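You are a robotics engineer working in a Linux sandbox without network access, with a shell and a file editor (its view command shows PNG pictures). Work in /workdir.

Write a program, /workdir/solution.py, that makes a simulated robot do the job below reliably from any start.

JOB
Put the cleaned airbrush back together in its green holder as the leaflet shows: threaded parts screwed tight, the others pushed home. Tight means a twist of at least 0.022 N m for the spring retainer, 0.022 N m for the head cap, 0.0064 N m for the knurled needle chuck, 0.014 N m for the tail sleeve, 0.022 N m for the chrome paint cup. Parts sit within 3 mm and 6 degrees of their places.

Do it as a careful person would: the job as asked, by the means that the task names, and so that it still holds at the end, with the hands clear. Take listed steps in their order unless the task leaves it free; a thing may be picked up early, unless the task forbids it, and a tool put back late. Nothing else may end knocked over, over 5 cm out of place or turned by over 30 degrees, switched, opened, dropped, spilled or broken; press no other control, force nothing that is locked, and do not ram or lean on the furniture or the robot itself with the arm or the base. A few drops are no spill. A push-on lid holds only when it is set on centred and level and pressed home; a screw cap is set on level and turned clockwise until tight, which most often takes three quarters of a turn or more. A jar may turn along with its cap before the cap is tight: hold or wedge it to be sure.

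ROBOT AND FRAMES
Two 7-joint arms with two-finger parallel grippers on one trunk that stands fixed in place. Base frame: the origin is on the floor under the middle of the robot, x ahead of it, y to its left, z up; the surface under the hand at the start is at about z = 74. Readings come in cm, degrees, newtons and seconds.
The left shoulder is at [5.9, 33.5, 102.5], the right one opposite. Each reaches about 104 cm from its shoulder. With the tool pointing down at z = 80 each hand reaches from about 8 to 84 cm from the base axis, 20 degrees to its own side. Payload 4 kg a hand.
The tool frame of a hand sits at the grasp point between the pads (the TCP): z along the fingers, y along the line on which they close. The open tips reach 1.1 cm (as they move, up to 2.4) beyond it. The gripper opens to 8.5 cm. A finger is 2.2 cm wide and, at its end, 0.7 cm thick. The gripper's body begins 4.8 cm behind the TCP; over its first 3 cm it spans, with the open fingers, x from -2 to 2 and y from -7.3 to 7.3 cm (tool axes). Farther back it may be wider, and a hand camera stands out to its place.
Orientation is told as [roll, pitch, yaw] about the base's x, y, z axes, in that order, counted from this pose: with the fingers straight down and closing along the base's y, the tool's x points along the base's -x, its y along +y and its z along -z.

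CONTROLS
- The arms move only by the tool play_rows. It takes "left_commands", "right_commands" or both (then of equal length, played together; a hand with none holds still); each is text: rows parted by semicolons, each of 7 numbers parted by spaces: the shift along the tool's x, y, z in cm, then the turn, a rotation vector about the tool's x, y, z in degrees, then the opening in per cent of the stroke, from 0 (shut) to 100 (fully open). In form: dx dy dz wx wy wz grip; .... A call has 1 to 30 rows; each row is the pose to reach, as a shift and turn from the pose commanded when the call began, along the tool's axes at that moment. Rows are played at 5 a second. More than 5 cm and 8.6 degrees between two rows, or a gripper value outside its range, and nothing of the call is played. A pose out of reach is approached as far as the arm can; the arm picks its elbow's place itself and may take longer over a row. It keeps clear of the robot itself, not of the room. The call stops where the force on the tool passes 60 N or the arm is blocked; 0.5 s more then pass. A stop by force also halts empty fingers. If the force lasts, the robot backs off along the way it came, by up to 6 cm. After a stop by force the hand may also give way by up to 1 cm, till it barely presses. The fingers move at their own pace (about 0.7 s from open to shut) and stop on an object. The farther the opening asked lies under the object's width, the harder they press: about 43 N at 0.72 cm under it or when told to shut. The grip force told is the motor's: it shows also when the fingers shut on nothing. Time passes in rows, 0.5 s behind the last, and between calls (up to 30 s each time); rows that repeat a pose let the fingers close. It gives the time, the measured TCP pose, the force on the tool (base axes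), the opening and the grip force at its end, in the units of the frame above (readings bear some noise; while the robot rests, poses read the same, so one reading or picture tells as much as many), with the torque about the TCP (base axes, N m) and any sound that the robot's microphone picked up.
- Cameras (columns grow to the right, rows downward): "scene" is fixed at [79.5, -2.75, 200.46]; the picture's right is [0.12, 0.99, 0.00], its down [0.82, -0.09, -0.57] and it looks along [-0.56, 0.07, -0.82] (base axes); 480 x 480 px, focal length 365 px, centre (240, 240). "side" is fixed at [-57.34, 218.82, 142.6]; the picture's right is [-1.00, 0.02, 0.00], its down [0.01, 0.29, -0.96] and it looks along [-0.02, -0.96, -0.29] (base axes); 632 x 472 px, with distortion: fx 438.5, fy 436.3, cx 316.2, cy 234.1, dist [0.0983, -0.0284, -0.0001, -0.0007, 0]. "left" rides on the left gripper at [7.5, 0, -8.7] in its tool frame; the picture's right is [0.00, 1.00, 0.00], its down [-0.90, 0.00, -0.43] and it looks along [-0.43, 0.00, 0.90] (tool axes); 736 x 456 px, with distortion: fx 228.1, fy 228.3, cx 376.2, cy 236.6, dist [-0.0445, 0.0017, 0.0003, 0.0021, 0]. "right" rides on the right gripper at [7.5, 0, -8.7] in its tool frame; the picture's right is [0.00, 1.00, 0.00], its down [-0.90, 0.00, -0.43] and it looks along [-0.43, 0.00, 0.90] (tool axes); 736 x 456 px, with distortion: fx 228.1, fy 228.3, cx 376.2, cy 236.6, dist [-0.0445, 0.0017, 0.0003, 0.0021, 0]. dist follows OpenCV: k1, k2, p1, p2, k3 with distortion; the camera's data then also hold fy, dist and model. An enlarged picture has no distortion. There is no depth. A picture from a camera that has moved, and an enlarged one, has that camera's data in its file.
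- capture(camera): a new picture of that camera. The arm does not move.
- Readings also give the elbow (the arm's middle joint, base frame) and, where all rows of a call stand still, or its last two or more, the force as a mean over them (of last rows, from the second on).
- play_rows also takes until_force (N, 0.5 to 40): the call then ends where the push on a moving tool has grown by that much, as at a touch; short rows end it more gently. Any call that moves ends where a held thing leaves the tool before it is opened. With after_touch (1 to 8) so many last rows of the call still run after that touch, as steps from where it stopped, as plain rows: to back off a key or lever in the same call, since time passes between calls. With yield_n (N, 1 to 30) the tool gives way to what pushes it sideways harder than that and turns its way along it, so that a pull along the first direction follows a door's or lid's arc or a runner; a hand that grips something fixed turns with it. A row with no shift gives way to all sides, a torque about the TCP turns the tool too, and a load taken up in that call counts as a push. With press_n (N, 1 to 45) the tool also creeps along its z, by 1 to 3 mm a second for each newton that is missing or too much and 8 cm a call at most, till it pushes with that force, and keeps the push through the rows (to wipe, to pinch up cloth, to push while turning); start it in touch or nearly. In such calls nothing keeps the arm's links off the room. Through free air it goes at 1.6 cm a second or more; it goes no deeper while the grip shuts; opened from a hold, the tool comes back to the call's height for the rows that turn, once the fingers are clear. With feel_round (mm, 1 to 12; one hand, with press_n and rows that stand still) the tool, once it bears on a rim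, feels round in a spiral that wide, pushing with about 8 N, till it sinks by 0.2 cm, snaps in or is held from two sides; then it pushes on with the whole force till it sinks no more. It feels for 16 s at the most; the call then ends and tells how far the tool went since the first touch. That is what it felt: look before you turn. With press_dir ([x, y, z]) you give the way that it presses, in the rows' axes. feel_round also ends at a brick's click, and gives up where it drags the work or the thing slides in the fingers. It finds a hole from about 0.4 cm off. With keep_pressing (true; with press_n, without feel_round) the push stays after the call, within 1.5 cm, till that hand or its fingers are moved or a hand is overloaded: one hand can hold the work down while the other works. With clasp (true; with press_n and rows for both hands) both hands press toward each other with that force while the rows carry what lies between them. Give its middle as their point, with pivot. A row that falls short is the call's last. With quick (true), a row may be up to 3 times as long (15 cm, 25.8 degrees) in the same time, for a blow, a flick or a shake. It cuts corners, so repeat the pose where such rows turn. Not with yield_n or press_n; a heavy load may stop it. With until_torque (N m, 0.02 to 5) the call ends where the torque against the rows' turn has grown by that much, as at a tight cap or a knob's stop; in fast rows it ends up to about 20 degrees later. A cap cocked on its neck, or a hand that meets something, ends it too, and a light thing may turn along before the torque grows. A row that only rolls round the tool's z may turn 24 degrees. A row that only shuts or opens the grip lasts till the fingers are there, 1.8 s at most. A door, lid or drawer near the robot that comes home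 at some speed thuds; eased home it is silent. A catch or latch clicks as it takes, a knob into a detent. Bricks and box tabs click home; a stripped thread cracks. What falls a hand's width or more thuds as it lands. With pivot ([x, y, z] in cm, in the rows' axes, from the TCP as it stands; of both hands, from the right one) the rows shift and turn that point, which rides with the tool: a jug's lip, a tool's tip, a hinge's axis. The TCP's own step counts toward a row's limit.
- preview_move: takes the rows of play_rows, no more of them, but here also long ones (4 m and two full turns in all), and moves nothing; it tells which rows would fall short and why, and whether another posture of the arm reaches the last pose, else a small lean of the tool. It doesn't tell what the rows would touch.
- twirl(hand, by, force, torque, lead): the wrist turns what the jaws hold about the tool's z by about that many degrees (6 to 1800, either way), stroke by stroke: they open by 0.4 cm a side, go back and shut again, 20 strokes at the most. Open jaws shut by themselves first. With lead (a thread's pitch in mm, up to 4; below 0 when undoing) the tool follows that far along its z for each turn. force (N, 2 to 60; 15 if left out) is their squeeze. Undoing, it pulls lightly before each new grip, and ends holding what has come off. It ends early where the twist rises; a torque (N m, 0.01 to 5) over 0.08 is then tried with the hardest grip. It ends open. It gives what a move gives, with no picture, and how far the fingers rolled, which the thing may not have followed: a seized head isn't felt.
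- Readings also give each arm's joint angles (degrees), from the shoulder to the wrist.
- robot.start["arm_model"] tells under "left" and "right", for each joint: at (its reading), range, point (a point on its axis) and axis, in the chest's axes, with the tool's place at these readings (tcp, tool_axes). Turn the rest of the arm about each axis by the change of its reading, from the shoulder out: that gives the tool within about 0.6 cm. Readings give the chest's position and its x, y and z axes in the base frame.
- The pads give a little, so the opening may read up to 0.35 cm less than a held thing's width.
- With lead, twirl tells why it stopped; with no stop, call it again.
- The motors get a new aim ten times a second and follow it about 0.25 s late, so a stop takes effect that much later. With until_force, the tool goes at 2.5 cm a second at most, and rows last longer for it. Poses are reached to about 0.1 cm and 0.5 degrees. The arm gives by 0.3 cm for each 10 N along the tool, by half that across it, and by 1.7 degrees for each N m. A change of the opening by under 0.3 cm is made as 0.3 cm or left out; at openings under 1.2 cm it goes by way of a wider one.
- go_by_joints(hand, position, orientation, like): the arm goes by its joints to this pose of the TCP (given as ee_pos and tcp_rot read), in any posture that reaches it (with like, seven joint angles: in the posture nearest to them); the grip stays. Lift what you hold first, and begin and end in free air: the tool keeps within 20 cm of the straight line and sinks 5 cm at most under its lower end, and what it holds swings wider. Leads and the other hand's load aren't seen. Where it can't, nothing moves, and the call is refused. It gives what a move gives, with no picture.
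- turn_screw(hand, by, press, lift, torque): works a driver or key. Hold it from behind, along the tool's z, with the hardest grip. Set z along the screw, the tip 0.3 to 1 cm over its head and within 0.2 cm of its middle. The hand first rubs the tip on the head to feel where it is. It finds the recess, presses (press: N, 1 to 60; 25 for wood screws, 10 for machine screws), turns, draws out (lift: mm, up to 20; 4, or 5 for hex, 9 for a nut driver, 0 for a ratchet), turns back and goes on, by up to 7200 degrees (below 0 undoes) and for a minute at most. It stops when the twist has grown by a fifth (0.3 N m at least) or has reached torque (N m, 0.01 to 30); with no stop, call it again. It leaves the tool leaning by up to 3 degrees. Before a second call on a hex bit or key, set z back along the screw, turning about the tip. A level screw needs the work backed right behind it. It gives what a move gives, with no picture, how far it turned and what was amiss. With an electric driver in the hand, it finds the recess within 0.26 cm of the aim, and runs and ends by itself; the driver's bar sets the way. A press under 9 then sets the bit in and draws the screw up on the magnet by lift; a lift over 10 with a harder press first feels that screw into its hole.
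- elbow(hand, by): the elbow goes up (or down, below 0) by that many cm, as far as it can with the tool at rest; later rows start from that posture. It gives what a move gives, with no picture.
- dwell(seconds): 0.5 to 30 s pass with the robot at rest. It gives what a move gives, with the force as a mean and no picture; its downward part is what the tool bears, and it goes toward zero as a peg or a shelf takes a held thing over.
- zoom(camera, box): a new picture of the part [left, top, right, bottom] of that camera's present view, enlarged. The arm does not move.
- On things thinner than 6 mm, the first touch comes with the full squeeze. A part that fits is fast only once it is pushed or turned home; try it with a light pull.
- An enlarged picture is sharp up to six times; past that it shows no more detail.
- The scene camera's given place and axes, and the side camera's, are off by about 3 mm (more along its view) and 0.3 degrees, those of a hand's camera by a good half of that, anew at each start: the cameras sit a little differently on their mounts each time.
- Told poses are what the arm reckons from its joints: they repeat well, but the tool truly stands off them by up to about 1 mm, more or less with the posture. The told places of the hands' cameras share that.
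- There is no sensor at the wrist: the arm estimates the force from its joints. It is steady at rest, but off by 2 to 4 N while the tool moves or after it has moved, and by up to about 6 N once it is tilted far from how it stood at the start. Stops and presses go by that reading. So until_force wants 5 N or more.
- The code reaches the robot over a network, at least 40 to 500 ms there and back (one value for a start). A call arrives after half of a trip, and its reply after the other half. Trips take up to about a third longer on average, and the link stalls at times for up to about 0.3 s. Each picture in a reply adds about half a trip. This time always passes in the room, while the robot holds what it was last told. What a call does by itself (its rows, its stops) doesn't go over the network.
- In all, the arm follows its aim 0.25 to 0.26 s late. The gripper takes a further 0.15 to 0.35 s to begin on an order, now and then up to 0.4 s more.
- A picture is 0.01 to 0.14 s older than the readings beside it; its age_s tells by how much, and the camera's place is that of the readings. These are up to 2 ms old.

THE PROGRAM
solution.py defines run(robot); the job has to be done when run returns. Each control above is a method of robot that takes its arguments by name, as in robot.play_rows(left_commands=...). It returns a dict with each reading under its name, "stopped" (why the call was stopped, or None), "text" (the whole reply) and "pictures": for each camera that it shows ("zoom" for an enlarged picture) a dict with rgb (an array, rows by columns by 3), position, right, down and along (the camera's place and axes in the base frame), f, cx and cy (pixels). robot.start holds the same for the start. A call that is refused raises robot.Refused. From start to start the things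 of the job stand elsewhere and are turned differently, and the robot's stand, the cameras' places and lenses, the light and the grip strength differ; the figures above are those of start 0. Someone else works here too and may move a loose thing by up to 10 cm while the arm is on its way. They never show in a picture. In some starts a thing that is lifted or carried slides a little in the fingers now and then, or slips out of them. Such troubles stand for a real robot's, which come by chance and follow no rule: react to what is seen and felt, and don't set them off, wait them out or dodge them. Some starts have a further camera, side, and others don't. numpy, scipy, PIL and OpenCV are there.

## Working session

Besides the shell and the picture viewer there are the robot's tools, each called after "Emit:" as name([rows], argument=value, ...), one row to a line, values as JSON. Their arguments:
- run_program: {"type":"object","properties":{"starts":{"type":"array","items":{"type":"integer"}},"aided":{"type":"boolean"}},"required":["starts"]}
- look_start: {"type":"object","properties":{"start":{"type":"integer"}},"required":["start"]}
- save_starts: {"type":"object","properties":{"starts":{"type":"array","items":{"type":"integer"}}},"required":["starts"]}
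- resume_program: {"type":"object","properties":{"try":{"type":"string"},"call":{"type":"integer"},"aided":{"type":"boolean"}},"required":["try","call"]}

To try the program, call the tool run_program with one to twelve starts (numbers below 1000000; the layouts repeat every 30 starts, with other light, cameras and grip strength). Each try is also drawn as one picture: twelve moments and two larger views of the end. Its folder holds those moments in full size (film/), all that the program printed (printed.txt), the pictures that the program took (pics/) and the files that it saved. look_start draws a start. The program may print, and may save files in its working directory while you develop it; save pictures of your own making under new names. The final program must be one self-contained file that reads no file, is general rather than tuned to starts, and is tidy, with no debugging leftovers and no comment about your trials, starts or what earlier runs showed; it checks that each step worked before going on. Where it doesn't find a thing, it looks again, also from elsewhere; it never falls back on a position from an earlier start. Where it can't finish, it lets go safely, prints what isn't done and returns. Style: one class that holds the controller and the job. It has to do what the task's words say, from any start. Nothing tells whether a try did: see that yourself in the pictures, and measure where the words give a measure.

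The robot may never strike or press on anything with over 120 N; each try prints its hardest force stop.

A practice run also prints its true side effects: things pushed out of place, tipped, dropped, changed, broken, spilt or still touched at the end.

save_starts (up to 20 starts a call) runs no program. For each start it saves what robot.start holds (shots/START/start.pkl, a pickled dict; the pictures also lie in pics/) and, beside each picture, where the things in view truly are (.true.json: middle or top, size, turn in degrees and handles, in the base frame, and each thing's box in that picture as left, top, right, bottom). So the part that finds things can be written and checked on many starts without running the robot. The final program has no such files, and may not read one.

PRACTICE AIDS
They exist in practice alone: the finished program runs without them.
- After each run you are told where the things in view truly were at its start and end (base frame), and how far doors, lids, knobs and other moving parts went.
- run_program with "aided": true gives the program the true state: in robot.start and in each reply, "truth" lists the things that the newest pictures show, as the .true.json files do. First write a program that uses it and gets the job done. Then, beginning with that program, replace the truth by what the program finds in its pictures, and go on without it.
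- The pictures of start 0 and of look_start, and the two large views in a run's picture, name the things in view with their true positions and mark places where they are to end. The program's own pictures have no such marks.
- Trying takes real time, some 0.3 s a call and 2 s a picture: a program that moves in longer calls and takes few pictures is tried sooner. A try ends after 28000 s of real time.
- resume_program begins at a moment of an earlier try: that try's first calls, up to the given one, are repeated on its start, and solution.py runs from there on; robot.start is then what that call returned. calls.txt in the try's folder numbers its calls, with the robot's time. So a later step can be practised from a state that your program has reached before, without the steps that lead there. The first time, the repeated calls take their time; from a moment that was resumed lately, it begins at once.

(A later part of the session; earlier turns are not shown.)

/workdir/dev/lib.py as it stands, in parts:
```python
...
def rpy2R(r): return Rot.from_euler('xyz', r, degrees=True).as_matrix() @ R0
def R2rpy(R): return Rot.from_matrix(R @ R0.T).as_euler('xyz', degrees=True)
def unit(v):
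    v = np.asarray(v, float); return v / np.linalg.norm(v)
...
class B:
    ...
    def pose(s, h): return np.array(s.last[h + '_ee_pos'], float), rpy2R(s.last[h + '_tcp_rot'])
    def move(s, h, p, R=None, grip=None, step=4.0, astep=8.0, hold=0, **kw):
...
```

Emit:
run_program(starts=[0])

```text
start 0: the program ran to its end; ended at 5 s after 17 calls; force stops 0; side effects: none; picture: runs/004_start0/film.png
truly, at the start (base frame, cm): airbrush holder middle [44.7, -6.0, 78.5], turned -172.0 degrees; bare airbrush barrel middle [32.7, -6.8, 75.5], turned 0.0 degrees; return spring middle [46.5, -18.0, 77.0], turned -90.0 degrees; trigger button middle [32.5, -18.0, 77.1], turned -90.0 degrees; needle tube middle [39.5, -18.0, 77.1], turned -90.0 degrees; spring retainer middle [32.5, -25.0, 76.9], turned -90.0 degrees; brass nozzle middle [36.0, 5.0, 77.3], turned -90.0 degrees; head cap middle [44.0, 5.0, 77.2], turned -90.0 degrees; long needle middle [39.5, -31.9, 80.8], turned -90.0 degrees; knurled needle chuck middle [39.5, -25.0, 77.1], turned -90.0 degrees; tail sleeve middle [46.5, -25.0, 77.7], turned -90.0 degrees; chrome paint cup middle [27.1, -8.5, 75.4], turned -174.0 degrees; paint cup lid middle [30.4, 20.1, 75.8], turned -154.0 degrees; airbrush leaflet middle [69.0, -12.2, 87.3], turned -87.0 degrees; orange t-shirt middle [67.3, -60.2, 77.6], its own corners (two of the hem, then the upper outer ends) [[67.8, -68.1, 74.5], [66.9, -60.9, 74.5], [77.1, -55.2, 74.5], [59.6, -65.7, 74.5]], the middle of its top edge [69.6, -51.8, 74.9], 21% lying open; shirt basket middle [68.2, -60.5, 77.5], turned 0.0 degrees
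truly, at the end (base frame, cm): airbrush holder middle [44.7, -6.0, 78.5], turned -172.0 degrees; bare airbrush barrel middle [32.7, -6.8, 75.5], turned 0.0 degrees; return spring middle [46.5, -18.0, 77.0], turned -90.0 degrees; trigger button middle [32.5, -18.0, 77.1], turned -90.0 degrees; needle tube middle [39.5, -18.0, 77.1], turned -90.0 degrees; spring retainer middle [32.5, -25.0, 76.9], turned -90.0 degrees; head cap middle [44.0, 5.0, 77.2], turned -90.0 degrees; long needle middle [39.5, -31.9, 80.8], turned -90.0 degrees; knurled needle chuck middle [39.5, -25.0, 77.1], turned -90.0 degrees; tail sleeve middle [46.5, -25.0, 77.7], turned -90.0 degrees; chrome paint cup middle [27.1, -8.5, 75.4], turned -174.0 degrees; paint cup lid middle [30.4, 20.1, 75.8], turned -154.0 degrees; airbrush board middle [42.0, -6.5, 76.7], turned -90.0 degrees; airbrush leaflet middle [69.0, -12.2, 87.3], turned -87.0 degrees
```

```bash
cd /workdir; ls runs/004_start0; cat > dev/mont.py <<'EOF'
import sys, cv2, numpy as np
def mont(files, out, cols, scale=1.0, label=True):
    ims=[cv2.imread(f) if isinstance(f,str) else f for f in files]
    ims=[cv2.resize(i,None,fx=scale,fy=scale,interpolation=cv2.INTER_AREA if scale<1 else cv2.INTER_CUBIC) for i in ims]
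    h=max(i.shape[0] for i in ims); w=max(i.shape[1] for i in ims); rows=(len(ims)+cols-1)//cols
    M=np.zeros((rows*h,cols*w,3),np.uint8)
    for k,i in enumerate(ims):
        y,x=k//cols*h,k%cols*w
        M[y:y+i.shape[0],x:x+i.shape[1]]=i
        if label and isinstance(files[k],str):
            t='/'.join(p for p in files[k].split('/')[-3:] if p not in('pics','runs','shots'))
            cv2.putText(M,t,(x+3,y+12),0,0.42,(0,0,0),3); cv2.putText(M,t,(x+3,y+12),0,0.42,(0,255,255),1)
    cv2.imwrite(out,M)
if __name__=='__main__':
    mont(sys.argv[4:],sys.argv[1],int(sys.argv[2]),float(sys.argv[3]))
EOF
mkdir -p v; python3 dev/mont.py v/a.png 2 1 runs/004_start0/panel_0[1-6].png;python3 dev/mont.py v/b.png 2 1 runs/004_start0/panel_0[7-9].png runs/004_start0/panel_1[0-2].png; python3 dev/mont.py v/c.png 2 1 runs/004_start0/panel_1[3-5].png
```

```text
calls.txt
film
film.png
panel_01.png
panel_02.png
panel_03.png
panel_04.png
panel_05.png
panel_06.png
panel_07.png
panel_08.png
panel_09.png
panel_10.png
panel_11.png
panel_12.png
panel_13.png
panel_14.png
panel_15.png
pics
printed.txt
solution.py
```

View /workdir/v/a.png

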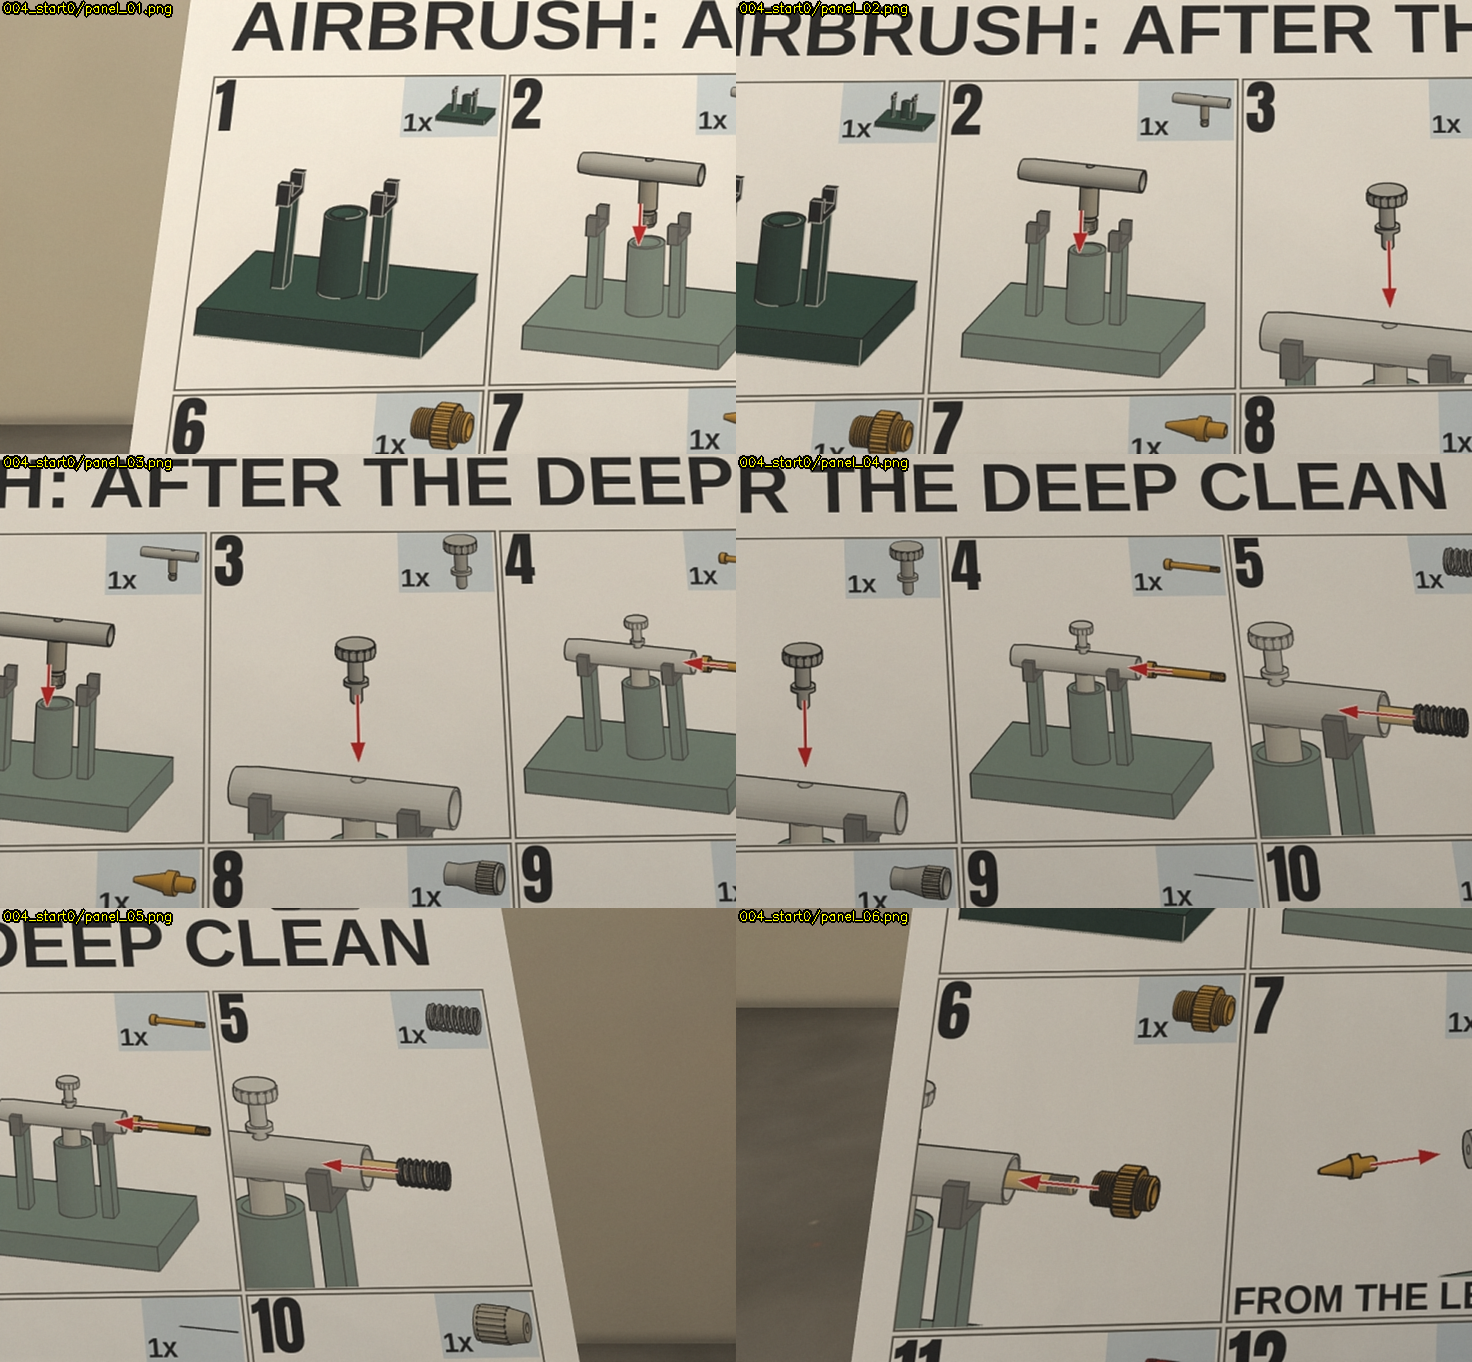

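View /workdir/v/b.png

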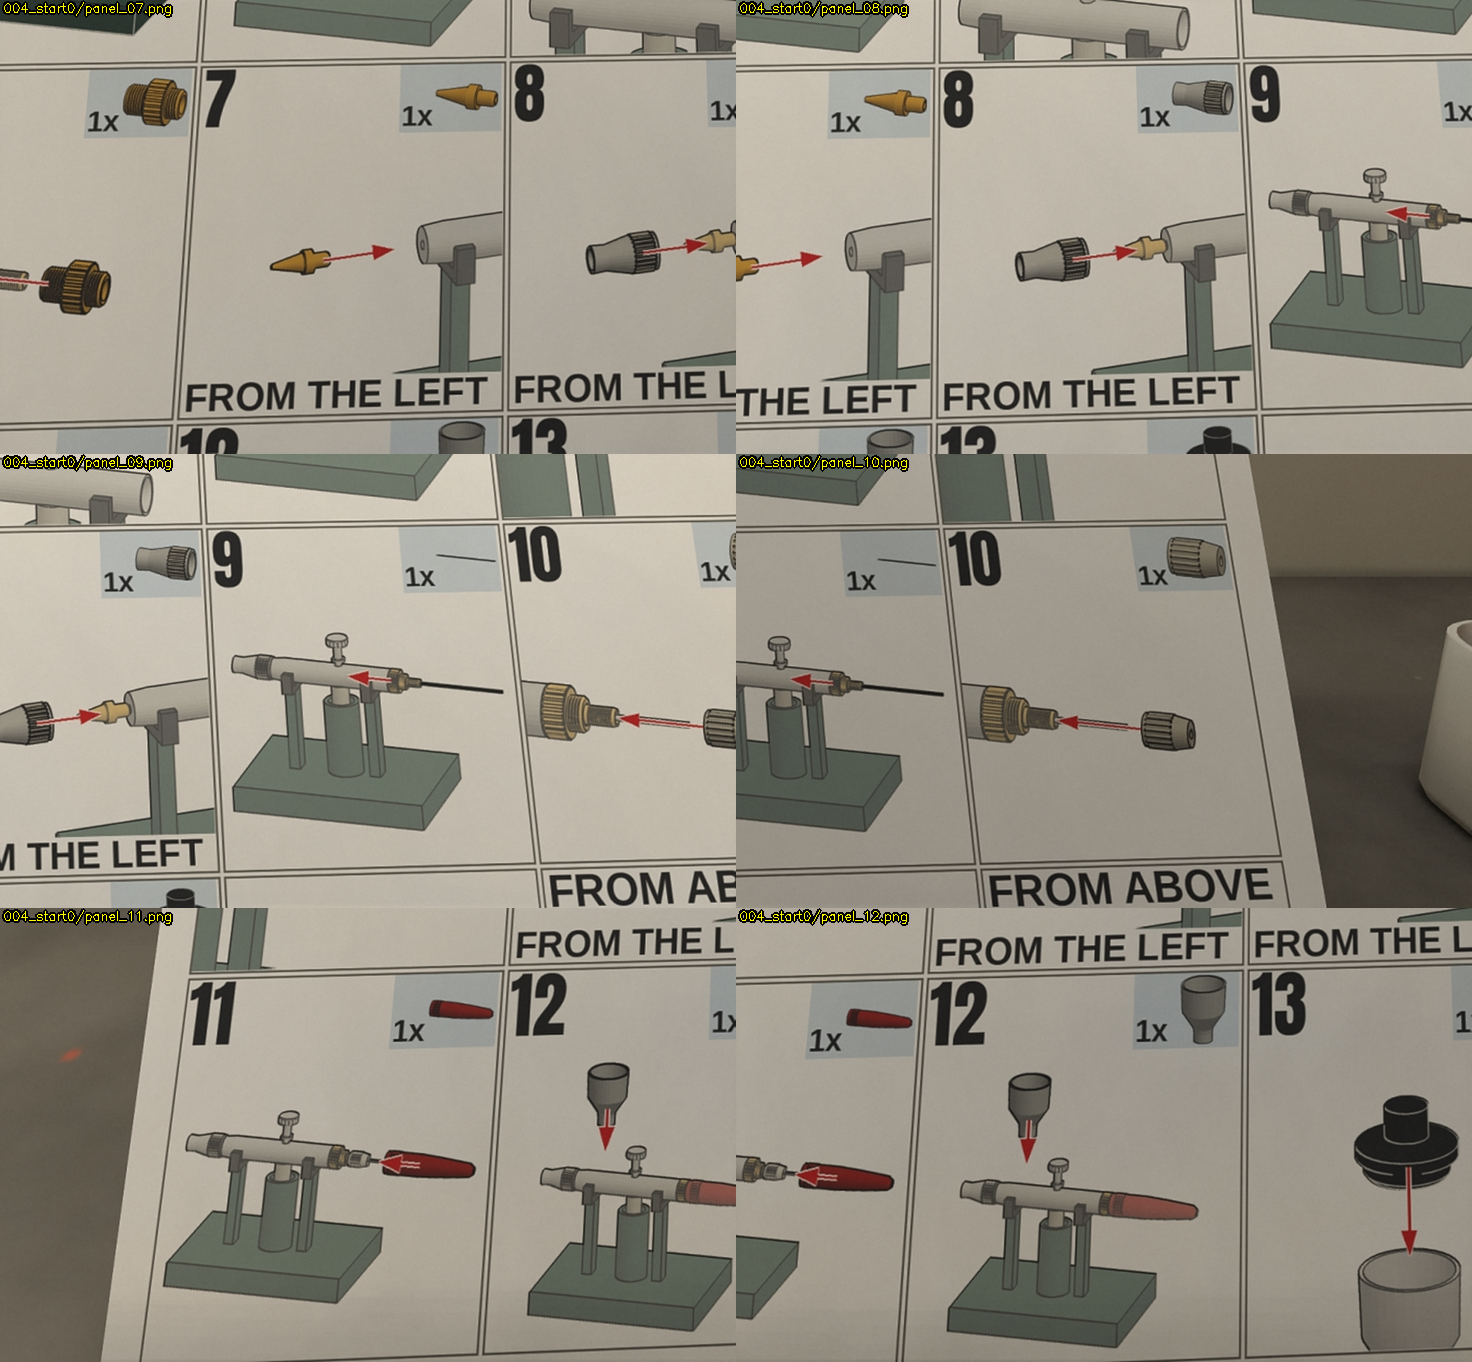

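View /workdir/v/c.png

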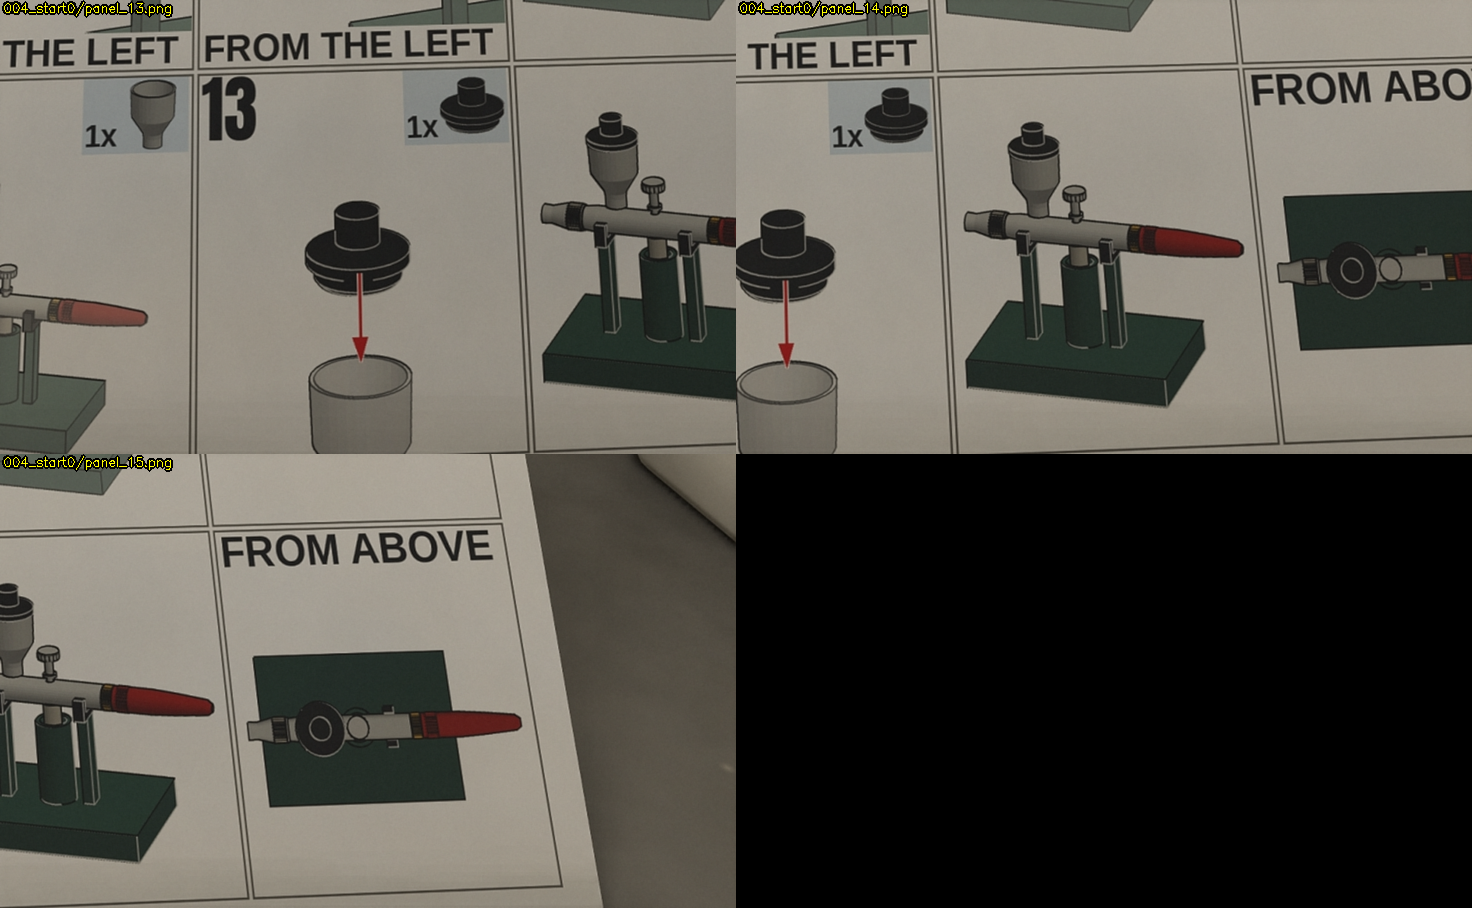

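```bash
cd /workdir; cat > dev/truth.py <<'EOF'
import json,glob,numpy as np
def truth(s):
    T={}
    for f in glob.glob(f'/workdir/shots/{s}/pics/*.true.json'):
        for t in json.load(open(f))['things']: T[t['name']]=t
    return T
if __name__=='__main__':
  import pickle
  for s in range(20):
    T=truth(s); st=pickle.load(open(f'/workdir/shots/{s}/start.pkl','rb'))
    print(s, list(st['pictures']), st['left_ee_pos'], st['right_ee_pos'])
    for n in ['airbrush board','airbrush holder','bare airbrush barrel','chrome paint cup','paint cup lid','long needle','trigger button','head cap','airbrush leaflet']:
        if n in T: t=T[n]; print('    ',n[-8:],t['centre'],t['yaw'],t['tilt'],t['foot_top_z'], t['size'] if 'board' in n else '',end=';')
    print(); print('     other',[(n,T[n]['centre']) for n in T if not any(k in n for k in ['airbrush','needle','spring','trigger','nozzle','head cap','tail','paint cup'])])
EOF
python3 dev/truth.py
```

```text
0 ['scene', 'right', 'left', 'side'] [43.33, 15.45, 106.24] [50.35, -35.91, 99.47]
     h holder [44.7, -6.0, 78.5] -172.0 0 [74.9, 82.2] ;     h barrel [32.7, -6.8, 75.5] 0.0 89 [74.7, 76.3] ;     aint cup [27.1, -8.5, 75.4] -174.0 94 [74.0, 76.9] ;      cup lid [30.4, 20.1, 75.8] -154.0 0 [74.9, 76.7] ;     g needle [39.5, -31.9, 80.8] -90.0 1 [74.9, 86.8] ;     r button [32.5, -18.0, 77.1] -90.0 0 [76.1, 78.1] ;     head cap [44.0, 5.0, 77.2] -90.0 0 [76.1, 78.4] ;      leaflet [69.0, -12.2, 87.3] -87.0 0 [74.0, 100.5] ;
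     other [('orange t-shirt', [67.3, -60.2, 77.6]), ('shirt basket', [68.2, -60.5, 77.5])]
1 ['scene', 'right', 'left', 'side'] [48.04, 25.43, 102.97] [44.51, -11.42, 104.34]
     sh board [40.0, 3.5, 76.7] -91.0 0 [74.0, 79.4] [72.0, 28.0, 5.4];     h holder [41.8, 2.0, 78.5] -165.0 0 [74.9, 82.2] ;     h barrel [30.7, 3.5, 75.5] -1.0 89 [74.7, 76.3] ;     aint cup [37.7, 16.9, 76.0] -126.0 69 [74.2, 77.8] ;      cup lid [27.6, 16.8, 75.8] -146.0 0 [74.9, 76.7] ;     g needle [36.8, -21.8, 80.8] -91.0 1 [74.9, 86.8] ;     r button [30.2, -7.7, 77.1] -91.0 0 [76.1, 78.1] ;     head cap [42.3, 15.0, 77.2] -91.0 0 [76.1, 78.4] ;      leaflet [71.9, 2.7, 87.3] -85.0 0 [74.0, 100.5] ;
     other []
2 ['scene', 'right', 'left', 'side'] [44.6, 11.06, 109.63] [47.19, -26.97, 101.62]
     sh board [46.6, -3.7, 76.7] -90.0 0 [74.0, 79.4] [72.0, 28.0, 5.4];     h holder [50.2, -6.7, 78.5] -44.0 0 [74.9, 82.2] ;     h barrel [37.3, -4.0, 75.5] 0.0 89 [74.7, 76.3] ;     aint cup [58.8, 8.6, 76.0] -101.0 69 [74.2, 77.8] ;      cup lid [55.4, 16.6, 75.8] -109.0 0 [74.9, 76.7] ;     g needle [44.1, -29.1, 80.8] -90.0 1 [74.9, 86.8] ;     r button [37.1, -15.2, 77.1] -90.0 0 [76.1, 78.1] ;     head cap [48.5, 7.8, 77.2] -90.0 0 [76.1, 78.4] ;      leaflet [75.1, -8.8, 87.3] -94.0 0 [74.0, 100.5] ;
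     other []
3 ['scene', 'right', 'left', 'side'] [46.8, 27.62, 107.2] [45.25, -8.14, 110.18]
     sh board [42.0, 8.5, 76.7] -90.0 0 [74.0, 79.4] [72.0, 28.0, 5.4];     h holder [46.3, 8.5, 78.5] 168.0 0 [74.9, 82.2] ;     h barrel [32.7, 8.2, 75.5] 0.0 89 [74.7, 76.3] ;     aint cup [29.6, 1.4, 76.0] 19.0 69 [74.2, 77.8] ;      cup lid [25.8, 16.4, 75.4] -92.0 90 [73.4, 77.4] ;     g needle [39.4, -16.9, 80.8] -90.0 1 [74.9, 86.8] ;     r button [32.5, -3.0, 77.1] -90.0 0 [76.1, 78.1] ;     head cap [44.0, 20.0, 77.2] -90.0 0 [76.1, 78.4] ;      leaflet [70.4, 7.6, 87.3] -90.0 0 [74.0, 100.5] ;
     other []
4 ['scene', 'right', 'left', 'side'] [45.37, 7.53, 107.72] [45.71, -29.46, 105.78]
     sh board [42.0, -6.5, 76.7] -90.0 0 [74.0, 79.4] [72.0, 28.0, 5.4];     h holder [47.1, -6.1, 78.5] 28.0 0 [74.9, 82.2] ;     h barrel [32.7, -6.8, 75.5] 0.0 89 [74.7, 76.3] ;     aint cup [29.7, 16.6, 76.0] 140.0 69 [74.2, 77.8] ;      cup lid [25.0, 8.0, 75.0] 67.0 128 [73.2, 76.9] ;     g needle [39.5, -31.9, 80.8] -90.0 1 [74.9, 86.8] ;     r button [32.5, -18.0, 77.1] -90.0 0 [76.1, 78.1] ;     head cap [44.0, 5.0, 77.2] -90.0 0 [76.1, 78.4] ;      leaflet [71.1, -7.5, 87.3] -83.0 0 [74.0, 100.5] ;
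     other []
5 ['scene', 'right', 'left', 'side'] [44.22, 12.38, 107.43] [44.69, -30.97, 107.27]
     sh board [52.0, -6.5, 76.7] -90.0 0 [74.0, 79.4] [72.0, 28.0, 5.4];     h holder [54.7, -6.9, 78.5] -68.0 0 [74.9, 82.2] ;     h barrel [42.7, -6.8, 75.5] 0.0 89 [74.7, 76.3] ;     aint cup [59.6, 6.7, 76.0] -111.0 69 [74.2, 77.8] ;      cup lid [46.7, 14.0, 76.0] -154.0 16 [74.7, 77.4] ;     g needle [49.5, -31.9, 80.8] -90.0 1 [74.9, 86.8] ;     r button [42.5, -18.0, 77.1] -90.0 0 [76.1, 78.1] ;     head cap [54.0, 5.0, 77.2] -90.0 0 [76.1, 78.4] ;      leaflet [79.6, -0.9, 87.3] -96.0 0 [74.0, 100.5] ;
     other []
6 ['scene', 'right', 'left', 'side'] [49.46, 22.67, 100.14] [51.09, -18.79, 102.79]
     sh board [49.8, 5.6, 76.7] -90.0 0 [74.0, 79.4] [72.0, 28.0, 5.4];     h holder [51.7, 3.7, 78.5] -45.0 0 [74.9, 82.2] ;     h barrel [40.6, 5.3, 75.5] 0.0 89 [74.7, 76.3] ;     aint cup [44.2, 29.3, 76.0] -107.0 69 [74.2, 77.8] ;      cup lid [39.5, -1.6, 75.8] 20.0 0 [74.9, 76.7] ;     g needle [47.4, -19.8, 80.8] -90.0 1 [74.9, 86.8] ;     r button [40.4, -6.0, 77.1] -90.0 0 [76.1, 78.1] ;     head cap [51.8, 17.1, 77.2] -90.0 0 [76.1, 78.4] ;      leaflet [76.1, 0.8, 87.3] -92.0 0 [74.0, 100.5] ;
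     other []
7 ['scene', 'right', 'left', 'side'] [37.63, -0.24, 103.76] [48.44, -39.9, 102.7]
     sh board [42.0, -11.5, 76.7] -90.0 0 [74.0, 79.4] [72.0, 28.0, 5.4];     h holder [43.0, -11.5, 78.5] -90.0 0 [74.9, 82.2] ;     h barrel [32.7, -11.8, 75.5] 0.0 89 [74.7, 76.3] ;     aint cup [41.3, 6.8, 76.0] 75.0 69 [74.2, 77.8] ;      cup lid [53.5, -14.4, 75.8] -143.0 0 [74.9, 76.7] ;     g needle [39.5, -36.9, 80.8] -90.0 1 [74.9, 86.8] ;     r button [32.5, -23.0, 77.1] -90.0 0 [76.1, 78.1] ;     head cap [44.0, 0.0, 77.2] -90.0 0 [76.1, 78.4] ;      leaflet [70.2, -2.8, 87.3] -98.0 0 [74.0, 100.5] ;
     other [('orange t-shirt', [67.3, -65.2, 77.6])]
8 ['scene', 'right', 'left', 'side'] [44.5, 11.86, 109.33] [52.86, -33.74, 99.49]
     h holder [43.0, -1.5, 78.5] -90.0 0 [74.9, 82.2] ;     h barrel [32.7, -1.8, 75.5] 0.0 89 [74.7, 76.3] ;     aint cup [33.0, 20.6, 76.0] 16.0 69 [74.2, 77.8] ;      cup lid [53.9, -0.5, 75.8] 91.0 0 [74.9, 76.7] ;     g needle [39.5, -26.9, 80.8] -90.0 1 [74.9, 86.8] ;     r button [32.5, -13.0, 77.1] -90.0 0 [76.1, 78.1] ;     head cap [44.0, 10.0, 77.2] -90.0 0 [76.1, 78.4] ;      leaflet [69.8, -8.6, 87.3] -94.0 0 [74.0, 100.5] ;
     other [('orange t-shirt', [67.3, -55.2, 77.6]), ('shirt basket', [68.2, -55.5, 77.5])]
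9 ['scene', 'right', 'left', 'side'] [51.7, 16.63, 99.98] [46.57, -28.01, 104.32]
     sh board [52.0, -1.5, 76.7] -90.0 0 [74.0, 79.4] [72.0, 28.0, 5.4];     h holder [57.5, -2.3, 78.5] 45.0 0 [74.9, 82.2] ;     h barrel [42.7, -1.8, 75.5] 0.0 89 [74.7, 76.3] ;     aint cup [63.6, 13.4, 76.0] 162.0 69 [74.2, 77.8] ;      cup lid [38.2, 8.4, 75.8] -136.0 0 [74.9, 76.7] ;     g needle [49.5, -26.9, 80.8] -90.0 1 [74.9, 86.8] ;     r button [42.5, -13.0, 77.1] -90.0 0 [76.1, 78.1] ;     head cap [54.0, 10.0, 77.2] -90.0 0 [76.1, 78.4] ;      leaflet [80.9, -4.3, 87.3] -90.0 0 [74.0, 100.5] ;
     other []
10 ['scene', 'right', 'left', 'side'] [52.03, 15.48, 103.78] [49.0, -23.75, 107.24]
     sh board [42.0, -1.5, 76.7] -90.0 0 [74.0, 79.4] [72.0, 28.0, 5.4];     h holder [45.8, -3.1, 78.5] 93.0 0 [74.9, 82.2] ;     h barrel [32.7, -1.8, 75.5] 0.0 89 [74.7, 76.3] ;     aint cup [37.7, 23.9, 76.0] 126.0 69 [74.2, 77.8] ;      cup lid [24.1, 12.6, 74.9] 173.0 180 [74.0, 75.8] ;     g needle [39.5, -26.9, 80.8] -90.0 1 [74.9, 86.8] ;     r button [32.5, -13.0, 77.1] -90.0 0 [76.1, 78.1] ;     head cap [44.0, 10.0, 77.2] -90.0 0 [76.1, 78.4] ;      leaflet [69.9, -3.7, 87.3] -98.0 0 [74.0, 100.5] ;
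     other []
11 ['scene', 'right', 'left', 'side'] [43.95, 13.59, 108.4] [43.04, -16.16, 106.6]
     sh board [50.4, -3.2, 76.7] -91.0 0 [74.0, 79.4] [72.0, 28.0, 5.4];     h holder [50.1, 0.1, 78.5] 179.0 0 [74.9, 82.2] ;     h barrel [41.2, -3.3, 75.5] -1.0 89 [74.7, 76.3] ;     aint cup [47.6, 9.7, 76.0] -129.0 69 [74.2, 77.8] ;      cup lid [50.5, 18.0, 75.8] -80.0 0 [74.9, 76.7] ;     g needle [47.3, -28.6, 80.8] -91.0 1 [74.9, 86.8] ;     r button [40.7, -14.5, 77.1] -91.0 0 [76.1, 78.1] ;     head cap [52.7, 8.3, 77.2] -91.0 0 [76.1, 78.4] ;      leaflet [78.4, -2.4, 87.3] -94.0 0 [74.0, 100.5] ;
     other []
12 ['scene', 'right', 'left', 'side'] [45.32, 7.81, 105.32] [45.19, -30.16, 103.96]
     sh board [52.0, -6.5, 76.7] -90.0 0 [74.0, 79.4] [72.0, 28.0, 5.4];     h holder [55.8, -5.3, 78.5] -131.0 0 [74.9, 82.2] ;     h barrel [42.7, -6.8, 75.5] 0.0 89 [74.7, 76.3] ;     aint cup [39.3, -17.9, 76.0] -36.0 69 [74.2, 77.8] ;      cup lid [38.5, 3.2, 75.8] 173.0 0 [74.9, 76.7] ;     g needle [49.5, -31.9, 80.8] -90.0 1 [74.9, 86.8] ;     r button [42.5, -18.0, 77.1] -90.0 0 [76.1, 78.1] ;     head cap [54.0, 5.0, 77.2] -90.0 0 [76.1, 78.4] ;      leaflet [80.5, -2.8, 87.3] -82.0 0 [74.0, 100.5] ;
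     other []
13 ['scene', 'right', 'left', 'side'] [47.8, 25.88, 103.8] [43.89, -13.96, 105.08]
     sh board [41.4, 4.3, 76.7] -89.0 0 [74.0, 79.4] [72.0, 28.0, 5.4];     h holder [42.4, 4.4, 78.5] -89.0 0 [74.9, 82.2] ;     h barrel [32.1, 3.9, 75.5] 1.0 89 [74.7, 76.3] ;     aint cup [48.3, 22.2, 76.0] 26.0 69 [74.2, 77.8] ;      cup lid [29.1, 19.1, 75.8] -178.0 0 [74.9, 76.7] ;     g needle [39.2, -21.1, 80.8] -89.0 1 [74.9, 86.8] ;     r button [32.0, -7.3, 77.1] -89.0 0 [76.1, 78.1] ;     head cap [43.2, 15.9, 77.2] -89.0 0 [76.1, 78.4] ;      leaflet [69.8, 4.5, 87.3] -93.0 0 [74.0, 100.5] ;
     other []
14 ['scene', 'right', 'left', 'side'] [50.81, 19.34, 102.85] [43.99, -13.35, 105.07]
     sh board [41.0, -0.6, 76.7] -88.0 0 [74.0, 79.4] [72.0, 28.0, 5.4];     h holder [47.7, 1.3, 78.5] -30.0 0 [74.9, 82.2] ;     h barrel [31.7, -1.1, 75.5] 2.0 89 [74.7, 76.3] ;     aint cup [39.0, 17.4, 76.0] 142.0 69 [74.2, 77.8] ;      cup lid [28.8, 23.0, 75.8] 25.0 0 [74.9, 76.7] ;     g needle [39.1, -26.1, 80.8] -88.0 1 [74.9, 86.8] ;     r button [31.8, -12.3, 77.1] -88.0 0 [76.1, 78.1] ;     head cap [42.6, 11.0, 77.2] -88.0 0 [76.1, 78.4] ;      leaflet [67.4, -11.7, 87.3] -90.0 0 [74.0, 100.5] ;
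     other []
15 ['scene', 'right', 'left', 'side'] [44.1, 12.95, 107.23] [42.5, -17.46, 107.81]
     sh board [47.0, 3.5, 76.7] -90.0 0 [74.0, 79.4] [72.0, 28.0, 5.4];     h holder [47.7, 1.7, 78.5] 14.0 0 [74.9, 82.2] ;     h barrel [37.7, 3.2, 75.5] 0.0 89 [74.7, 76.3] ;     aint cup [55.9, 26.4, 76.0] 136.0 69 [74.2, 77.8] ;      cup lid [57.9, -3.3, 75.8] -144.0 0 [74.9, 76.7] ;     g needle [44.5, -21.9, 80.8] -90.0 1 [74.9, 86.8] ;     r button [37.5, -8.0, 77.1] -90.0 0 [76.1, 78.1] ;     head cap [49.0, 15.0, 77.2] -90.0 0 [76.1, 78.4] ;      leaflet [75.4, 10.1, 87.3] -88.0 0 [74.0, 100.5] ;
     other []
16 ['scene', 'right', 'left', 'side'] [53.15, 11.45, 102.3] [46.31, -28.47, 108.3]
     sh board [40.2, -10.3, 76.7] -93.0 0 [74.0, 79.4] [72.0, 28.0, 5.4];     h holder [42.8, -8.8, 78.5] 132.0 0 [74.9, 82.2] ;     h barrel [31.0, -10.2, 75.5] -3.0 89 [74.7, 76.3] ;     aint cup [49.9, -18.3, 76.0] 134.0 69 [74.2, 77.8] ;      cup lid [51.1, 12.4, 75.8] -57.0 0 [74.9, 76.7] ;     g needle [36.5, -35.6, 80.8] -93.0 1 [74.9, 86.8] ;     r button [30.2, -21.4, 77.1] -93.0 0 [76.1, 78.1] ;     head cap [42.8, 1.1, 77.2] -93.0 0 [76.1, 78.4] ;      leaflet [71.2, -15.4, 87.3] -80.0 0 [74.0, 100.5] ;
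     other []
17 ['scene', 'right', 'left', 'side'] [40.85, 21.29, 108.91] [49.55, -22.28, 99.87]
     sh board [52.0, 3.5, 76.7] -90.0 0 [74.0, 79.4] [72.0, 28.0, 5.4];     h holder [54.3, 1.2, 78.5] -168.0 0 [74.9, 82.2] ;     h barrel [42.7, 3.2, 75.5] 0.0 89 [74.7, 76.3] ;     aint cup [58.9, 23.7, 76.0] 168.0 69 [74.2, 77.8] ;      cup lid [51.1, 25.2, 75.8] 50.0 0 [74.9, 76.7] ;     g needle [49.5, -21.9, 80.8] -90.0 1 [74.9, 86.8] ;     r button [42.5, -8.0, 77.1] -90.0 0 [76.1, 78.1] ;     head cap [54.0, 15.0, 77.2] -90.0 0 [76.1, 78.4] ;      leaflet [80.5, -1.9, 87.3] -95.0 0 [74.0, 100.5] ;
     other []
18 ['scene', 'right', 'left', 'side'] [52.21, 28.77, 99.81] [48.8, -23.96, 104.32]
     sh board [56.9, 0.6, 76.7] -90.0 0 [74.0, 79.4] [72.0, 28.0, 5.4];     h holder [59.4, 1.1, 78.5] -77.0 0 [74.9, 82.2] ;     h barrel [47.6, 0.3, 75.5] 0.0 89 [74.7, 76.3] ;     aint cup [64.4, 21.3, 76.0] -170.0 69 [74.2, 77.8] ;      cup lid [53.6, 18.4, 75.8] -17.0 0 [74.9, 76.7] ;     g needle [54.3, -24.9, 80.8] -90.0 1 [74.9, 86.8] ;     r button [47.4, -10.9, 77.1] -90.0 0 [76.1, 78.1] ;     head cap [58.9, 12.0, 77.2] -90.0 0 [76.1, 78.4] ;      leaflet [85.0, 2.8, 87.3] -94.0 0 [74.0, 100.5] ;
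     other []
19 ['scene', 'right', 'left', 'side'] [48.64, 24.37, 103.08] [51.56, -17.24, 103.9]
     sh board [45.9, 1.6, 76.7] -89.0 0 [74.0, 79.4] [72.0, 28.0, 5.4];     h holder [50.7, 3.8, 78.5] -39.0 0 [74.9, 82.2] ;     h barrel [36.6, 1.1, 75.5] 1.0 89 [74.7, 76.3] ;     aint cup [36.0, 22.7, 76.0] 104.0 69 [74.2, 77.8] ;      cup lid [33.1, 9.3, 75.8] -10.0 0 [74.9, 76.7] ;     g needle [44.0, -23.9, 80.8] -89.0 1 [74.9, 86.8] ;     r button [36.7, -10.1, 77.1] -89.0 0 [76.1, 78.1] ;     head cap [47.6, 13.2, 77.2] -89.0 0 [76.1, 78.4] ;      leaflet [76.4, -6.6, 87.3] -101.0 0 [74.0, 100.5] ;
     other []
```

```bash
cd /workdir; python3 dev/mont.py v/a.png 4 0.75 $(for i in 2 3 4 5 6 7 8 9 10 11 12 13; do echo shots/$i/pics/000_scene.png; done)
```

```text
(no output)
```

View /workdir/v/a.png

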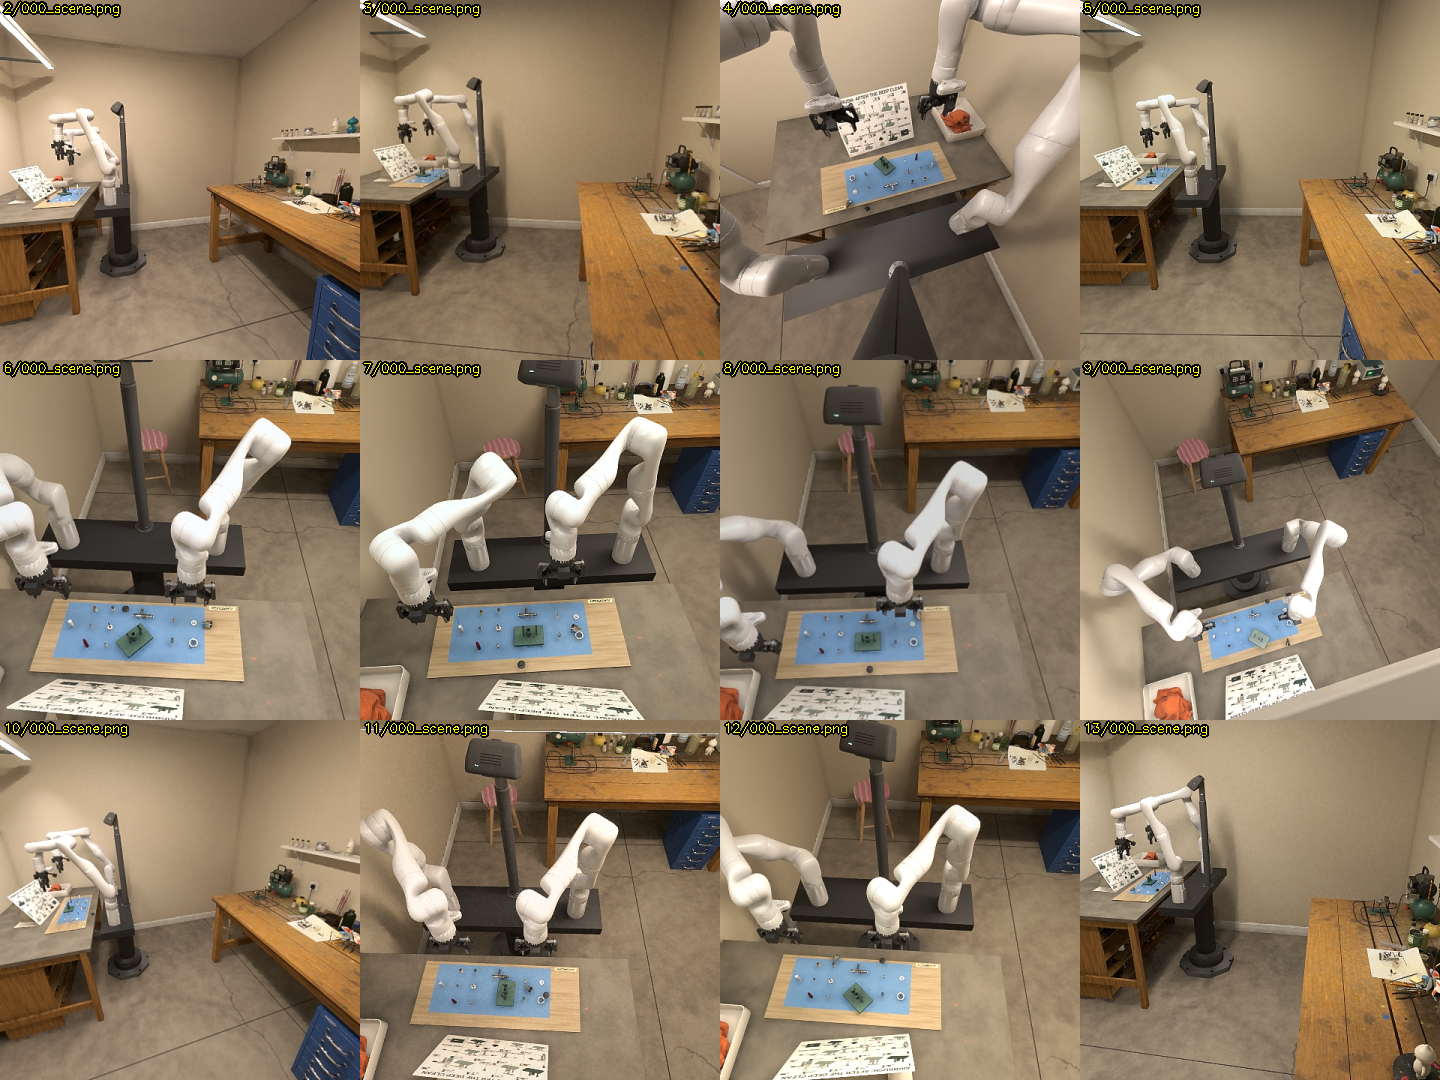

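```bash
cd /workdir; cat >> dev/lib.py <<'EOF'
CAM_P = np.array([7.5, 0, -8.7]); CAM_A = unit([-0.431, 0, 0.902])
def project(c, P):
    d = np.asarray(P, float) - c['position']; z = d @ c['along']; x = d @ c['right'] / z; y = d @ c['down'] / z
    if 'dist' in c:
        k1, k2, p1, p2, k3 = c['dist']; r2 = x * x + y * y; k = 1 + k1 * r2 + k2 * r2 ** 2 + k3 * r2 ** 3
        x, y = x * k + 2 * p1 * x * y + p2 * (r2 + 2 * x * x), y * k + p1 * (r2 + 2 * y * y) + 2 * p2 * x * y
    return np.stack([c['cx'] + c['f'] * x, c['cy'] + c.get('fy', c['f']) * y], -1)
def camof(b, h):
    c = dict(b.r.start['pictures'][h]); p0 = np.array(b.r.start[h + '_ee_pos']); Ra = rpy2R(b.r.start[h + '_tcp_rot']); p, R = b.pose(h)
    M = R @ Ra.T
    c['position'] = p + M @ (c['position'] - p0)
    for k in ('right', 'down', 'along'): c[k] = M @ c[k]
    return c
def zoomat(b, h, P, times=6, name=None):
    u, v = project(camof(b, h), P); w, hh = 368 / times, 228 / times
    u = np.clip(u, w, 736 - w); v = np.clip(v, hh, 456 - hh)
    r = b.r.zoom(camera=h, box=[int(round(x)) for x in (u - w, v - hh, u + w, v + hh)]); z = r['pictures']['zoom']
    if name:
        cv2.imwrite(name + '.png', z['rgb'][:, :, ::-1]); pickle.dump((z, r.get('truth'), b.pose(h)), open(name + '.pkl', 'wb'))
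    return z
def frame(z, x):
    z = unit(z); x = unit(np.asarray(x, float) - z * (np.asarray(x, float) @ z)); return np.stack([x, np.cross(z, x), z], 1)
def things(r): return {t['name']: t for t in r['truth']} if isinstance(r['truth'], list) else r['truth']
EOF
cat > dev/e1.py <<'EOF'
def run(robot):
    b = B(robot)
    print(type(robot.start['truth']), robot.start['truth'])
    # left hand looks from the left at the right-hand parts; right hand away
    b.move('right', [45, -45, 110]); 
    b.move('left', [40, 10, 105])
    b.move('left', [43, 8, 100], frame([0, -0.5, -0.866], [0, 1, 0]))
    b.move('left', [43, -6, 90], frame([0, -0.866, -0.5], [0, 1, -1]), hold=2)
    print(b.last['text'])
    r = robot.capture(camera='left')
EOF
cat > dev/e1.py <<'EOF'
def run(robot):
    b = B(robot)
    print(type(robot.start['truth']), str(robot.start['truth'])[:300])
    b.move('left', [40, 35, 110]); 
    R = rpy2R([0, -35, 0])
    P = dict(trigger=[32.5,-23,76.6], tube=[39.5,-23,77.1], spring=[46.5,-23,76.6], retainer=[32.5,-30,76.6], chuck=[39.5,-30,76.6], tail=[46.5,-30,77.7], needle=[39.5,-37,77],needletop=[39.5,-37,85], nozzle=[36,0,76.8], cap=[44,0,76.8],holder=[43,-11.5,80],barrel=[32.7,-11.8,75.5], cup=[41.3,6.8,76], lid=[53.5,-14.4,75.8])
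    b.move('right', [40, -30, 100], R)
    R = frame([0.05, 0, -1], [1, 0, 0])
    print(robot.go_by_joints(hand='right', position=[45,-30,100], orientation=list(R2rpy(rpy2R([0,0,0]))))['text'])
    b.cmd['right'] = (np.array([45,-30,100.]), rpy2R([0,0,0]))
    R = rpy2R([0, 10, 0])
    for n in ['tail','chuck','retainer','trigger','tube','spring','holder','barrel','lid','nozzle','cap','cup']:
        p = np.array(P[n]); 
        q = p + np.array([-4.0, 0, 0]); q[2] = 86 if n != 'lid' else 86
        if n in ('tail','chuck','retainer'): q[2]=86; q[1]+=2
        b.move('right', [q[0], q[1], 92], rpy2R([0,-10,0])); b.move('right', q, hold=2)
        zoomat(b, 'right', p, 6 if n not in ('holder',) else 2.5 , 'z_' + n)
        b.move('right', [q[0], q[1], 92])
EOF
cat dev/lib.py dev/e1.py > solution.py
```

```text
(no output)
```

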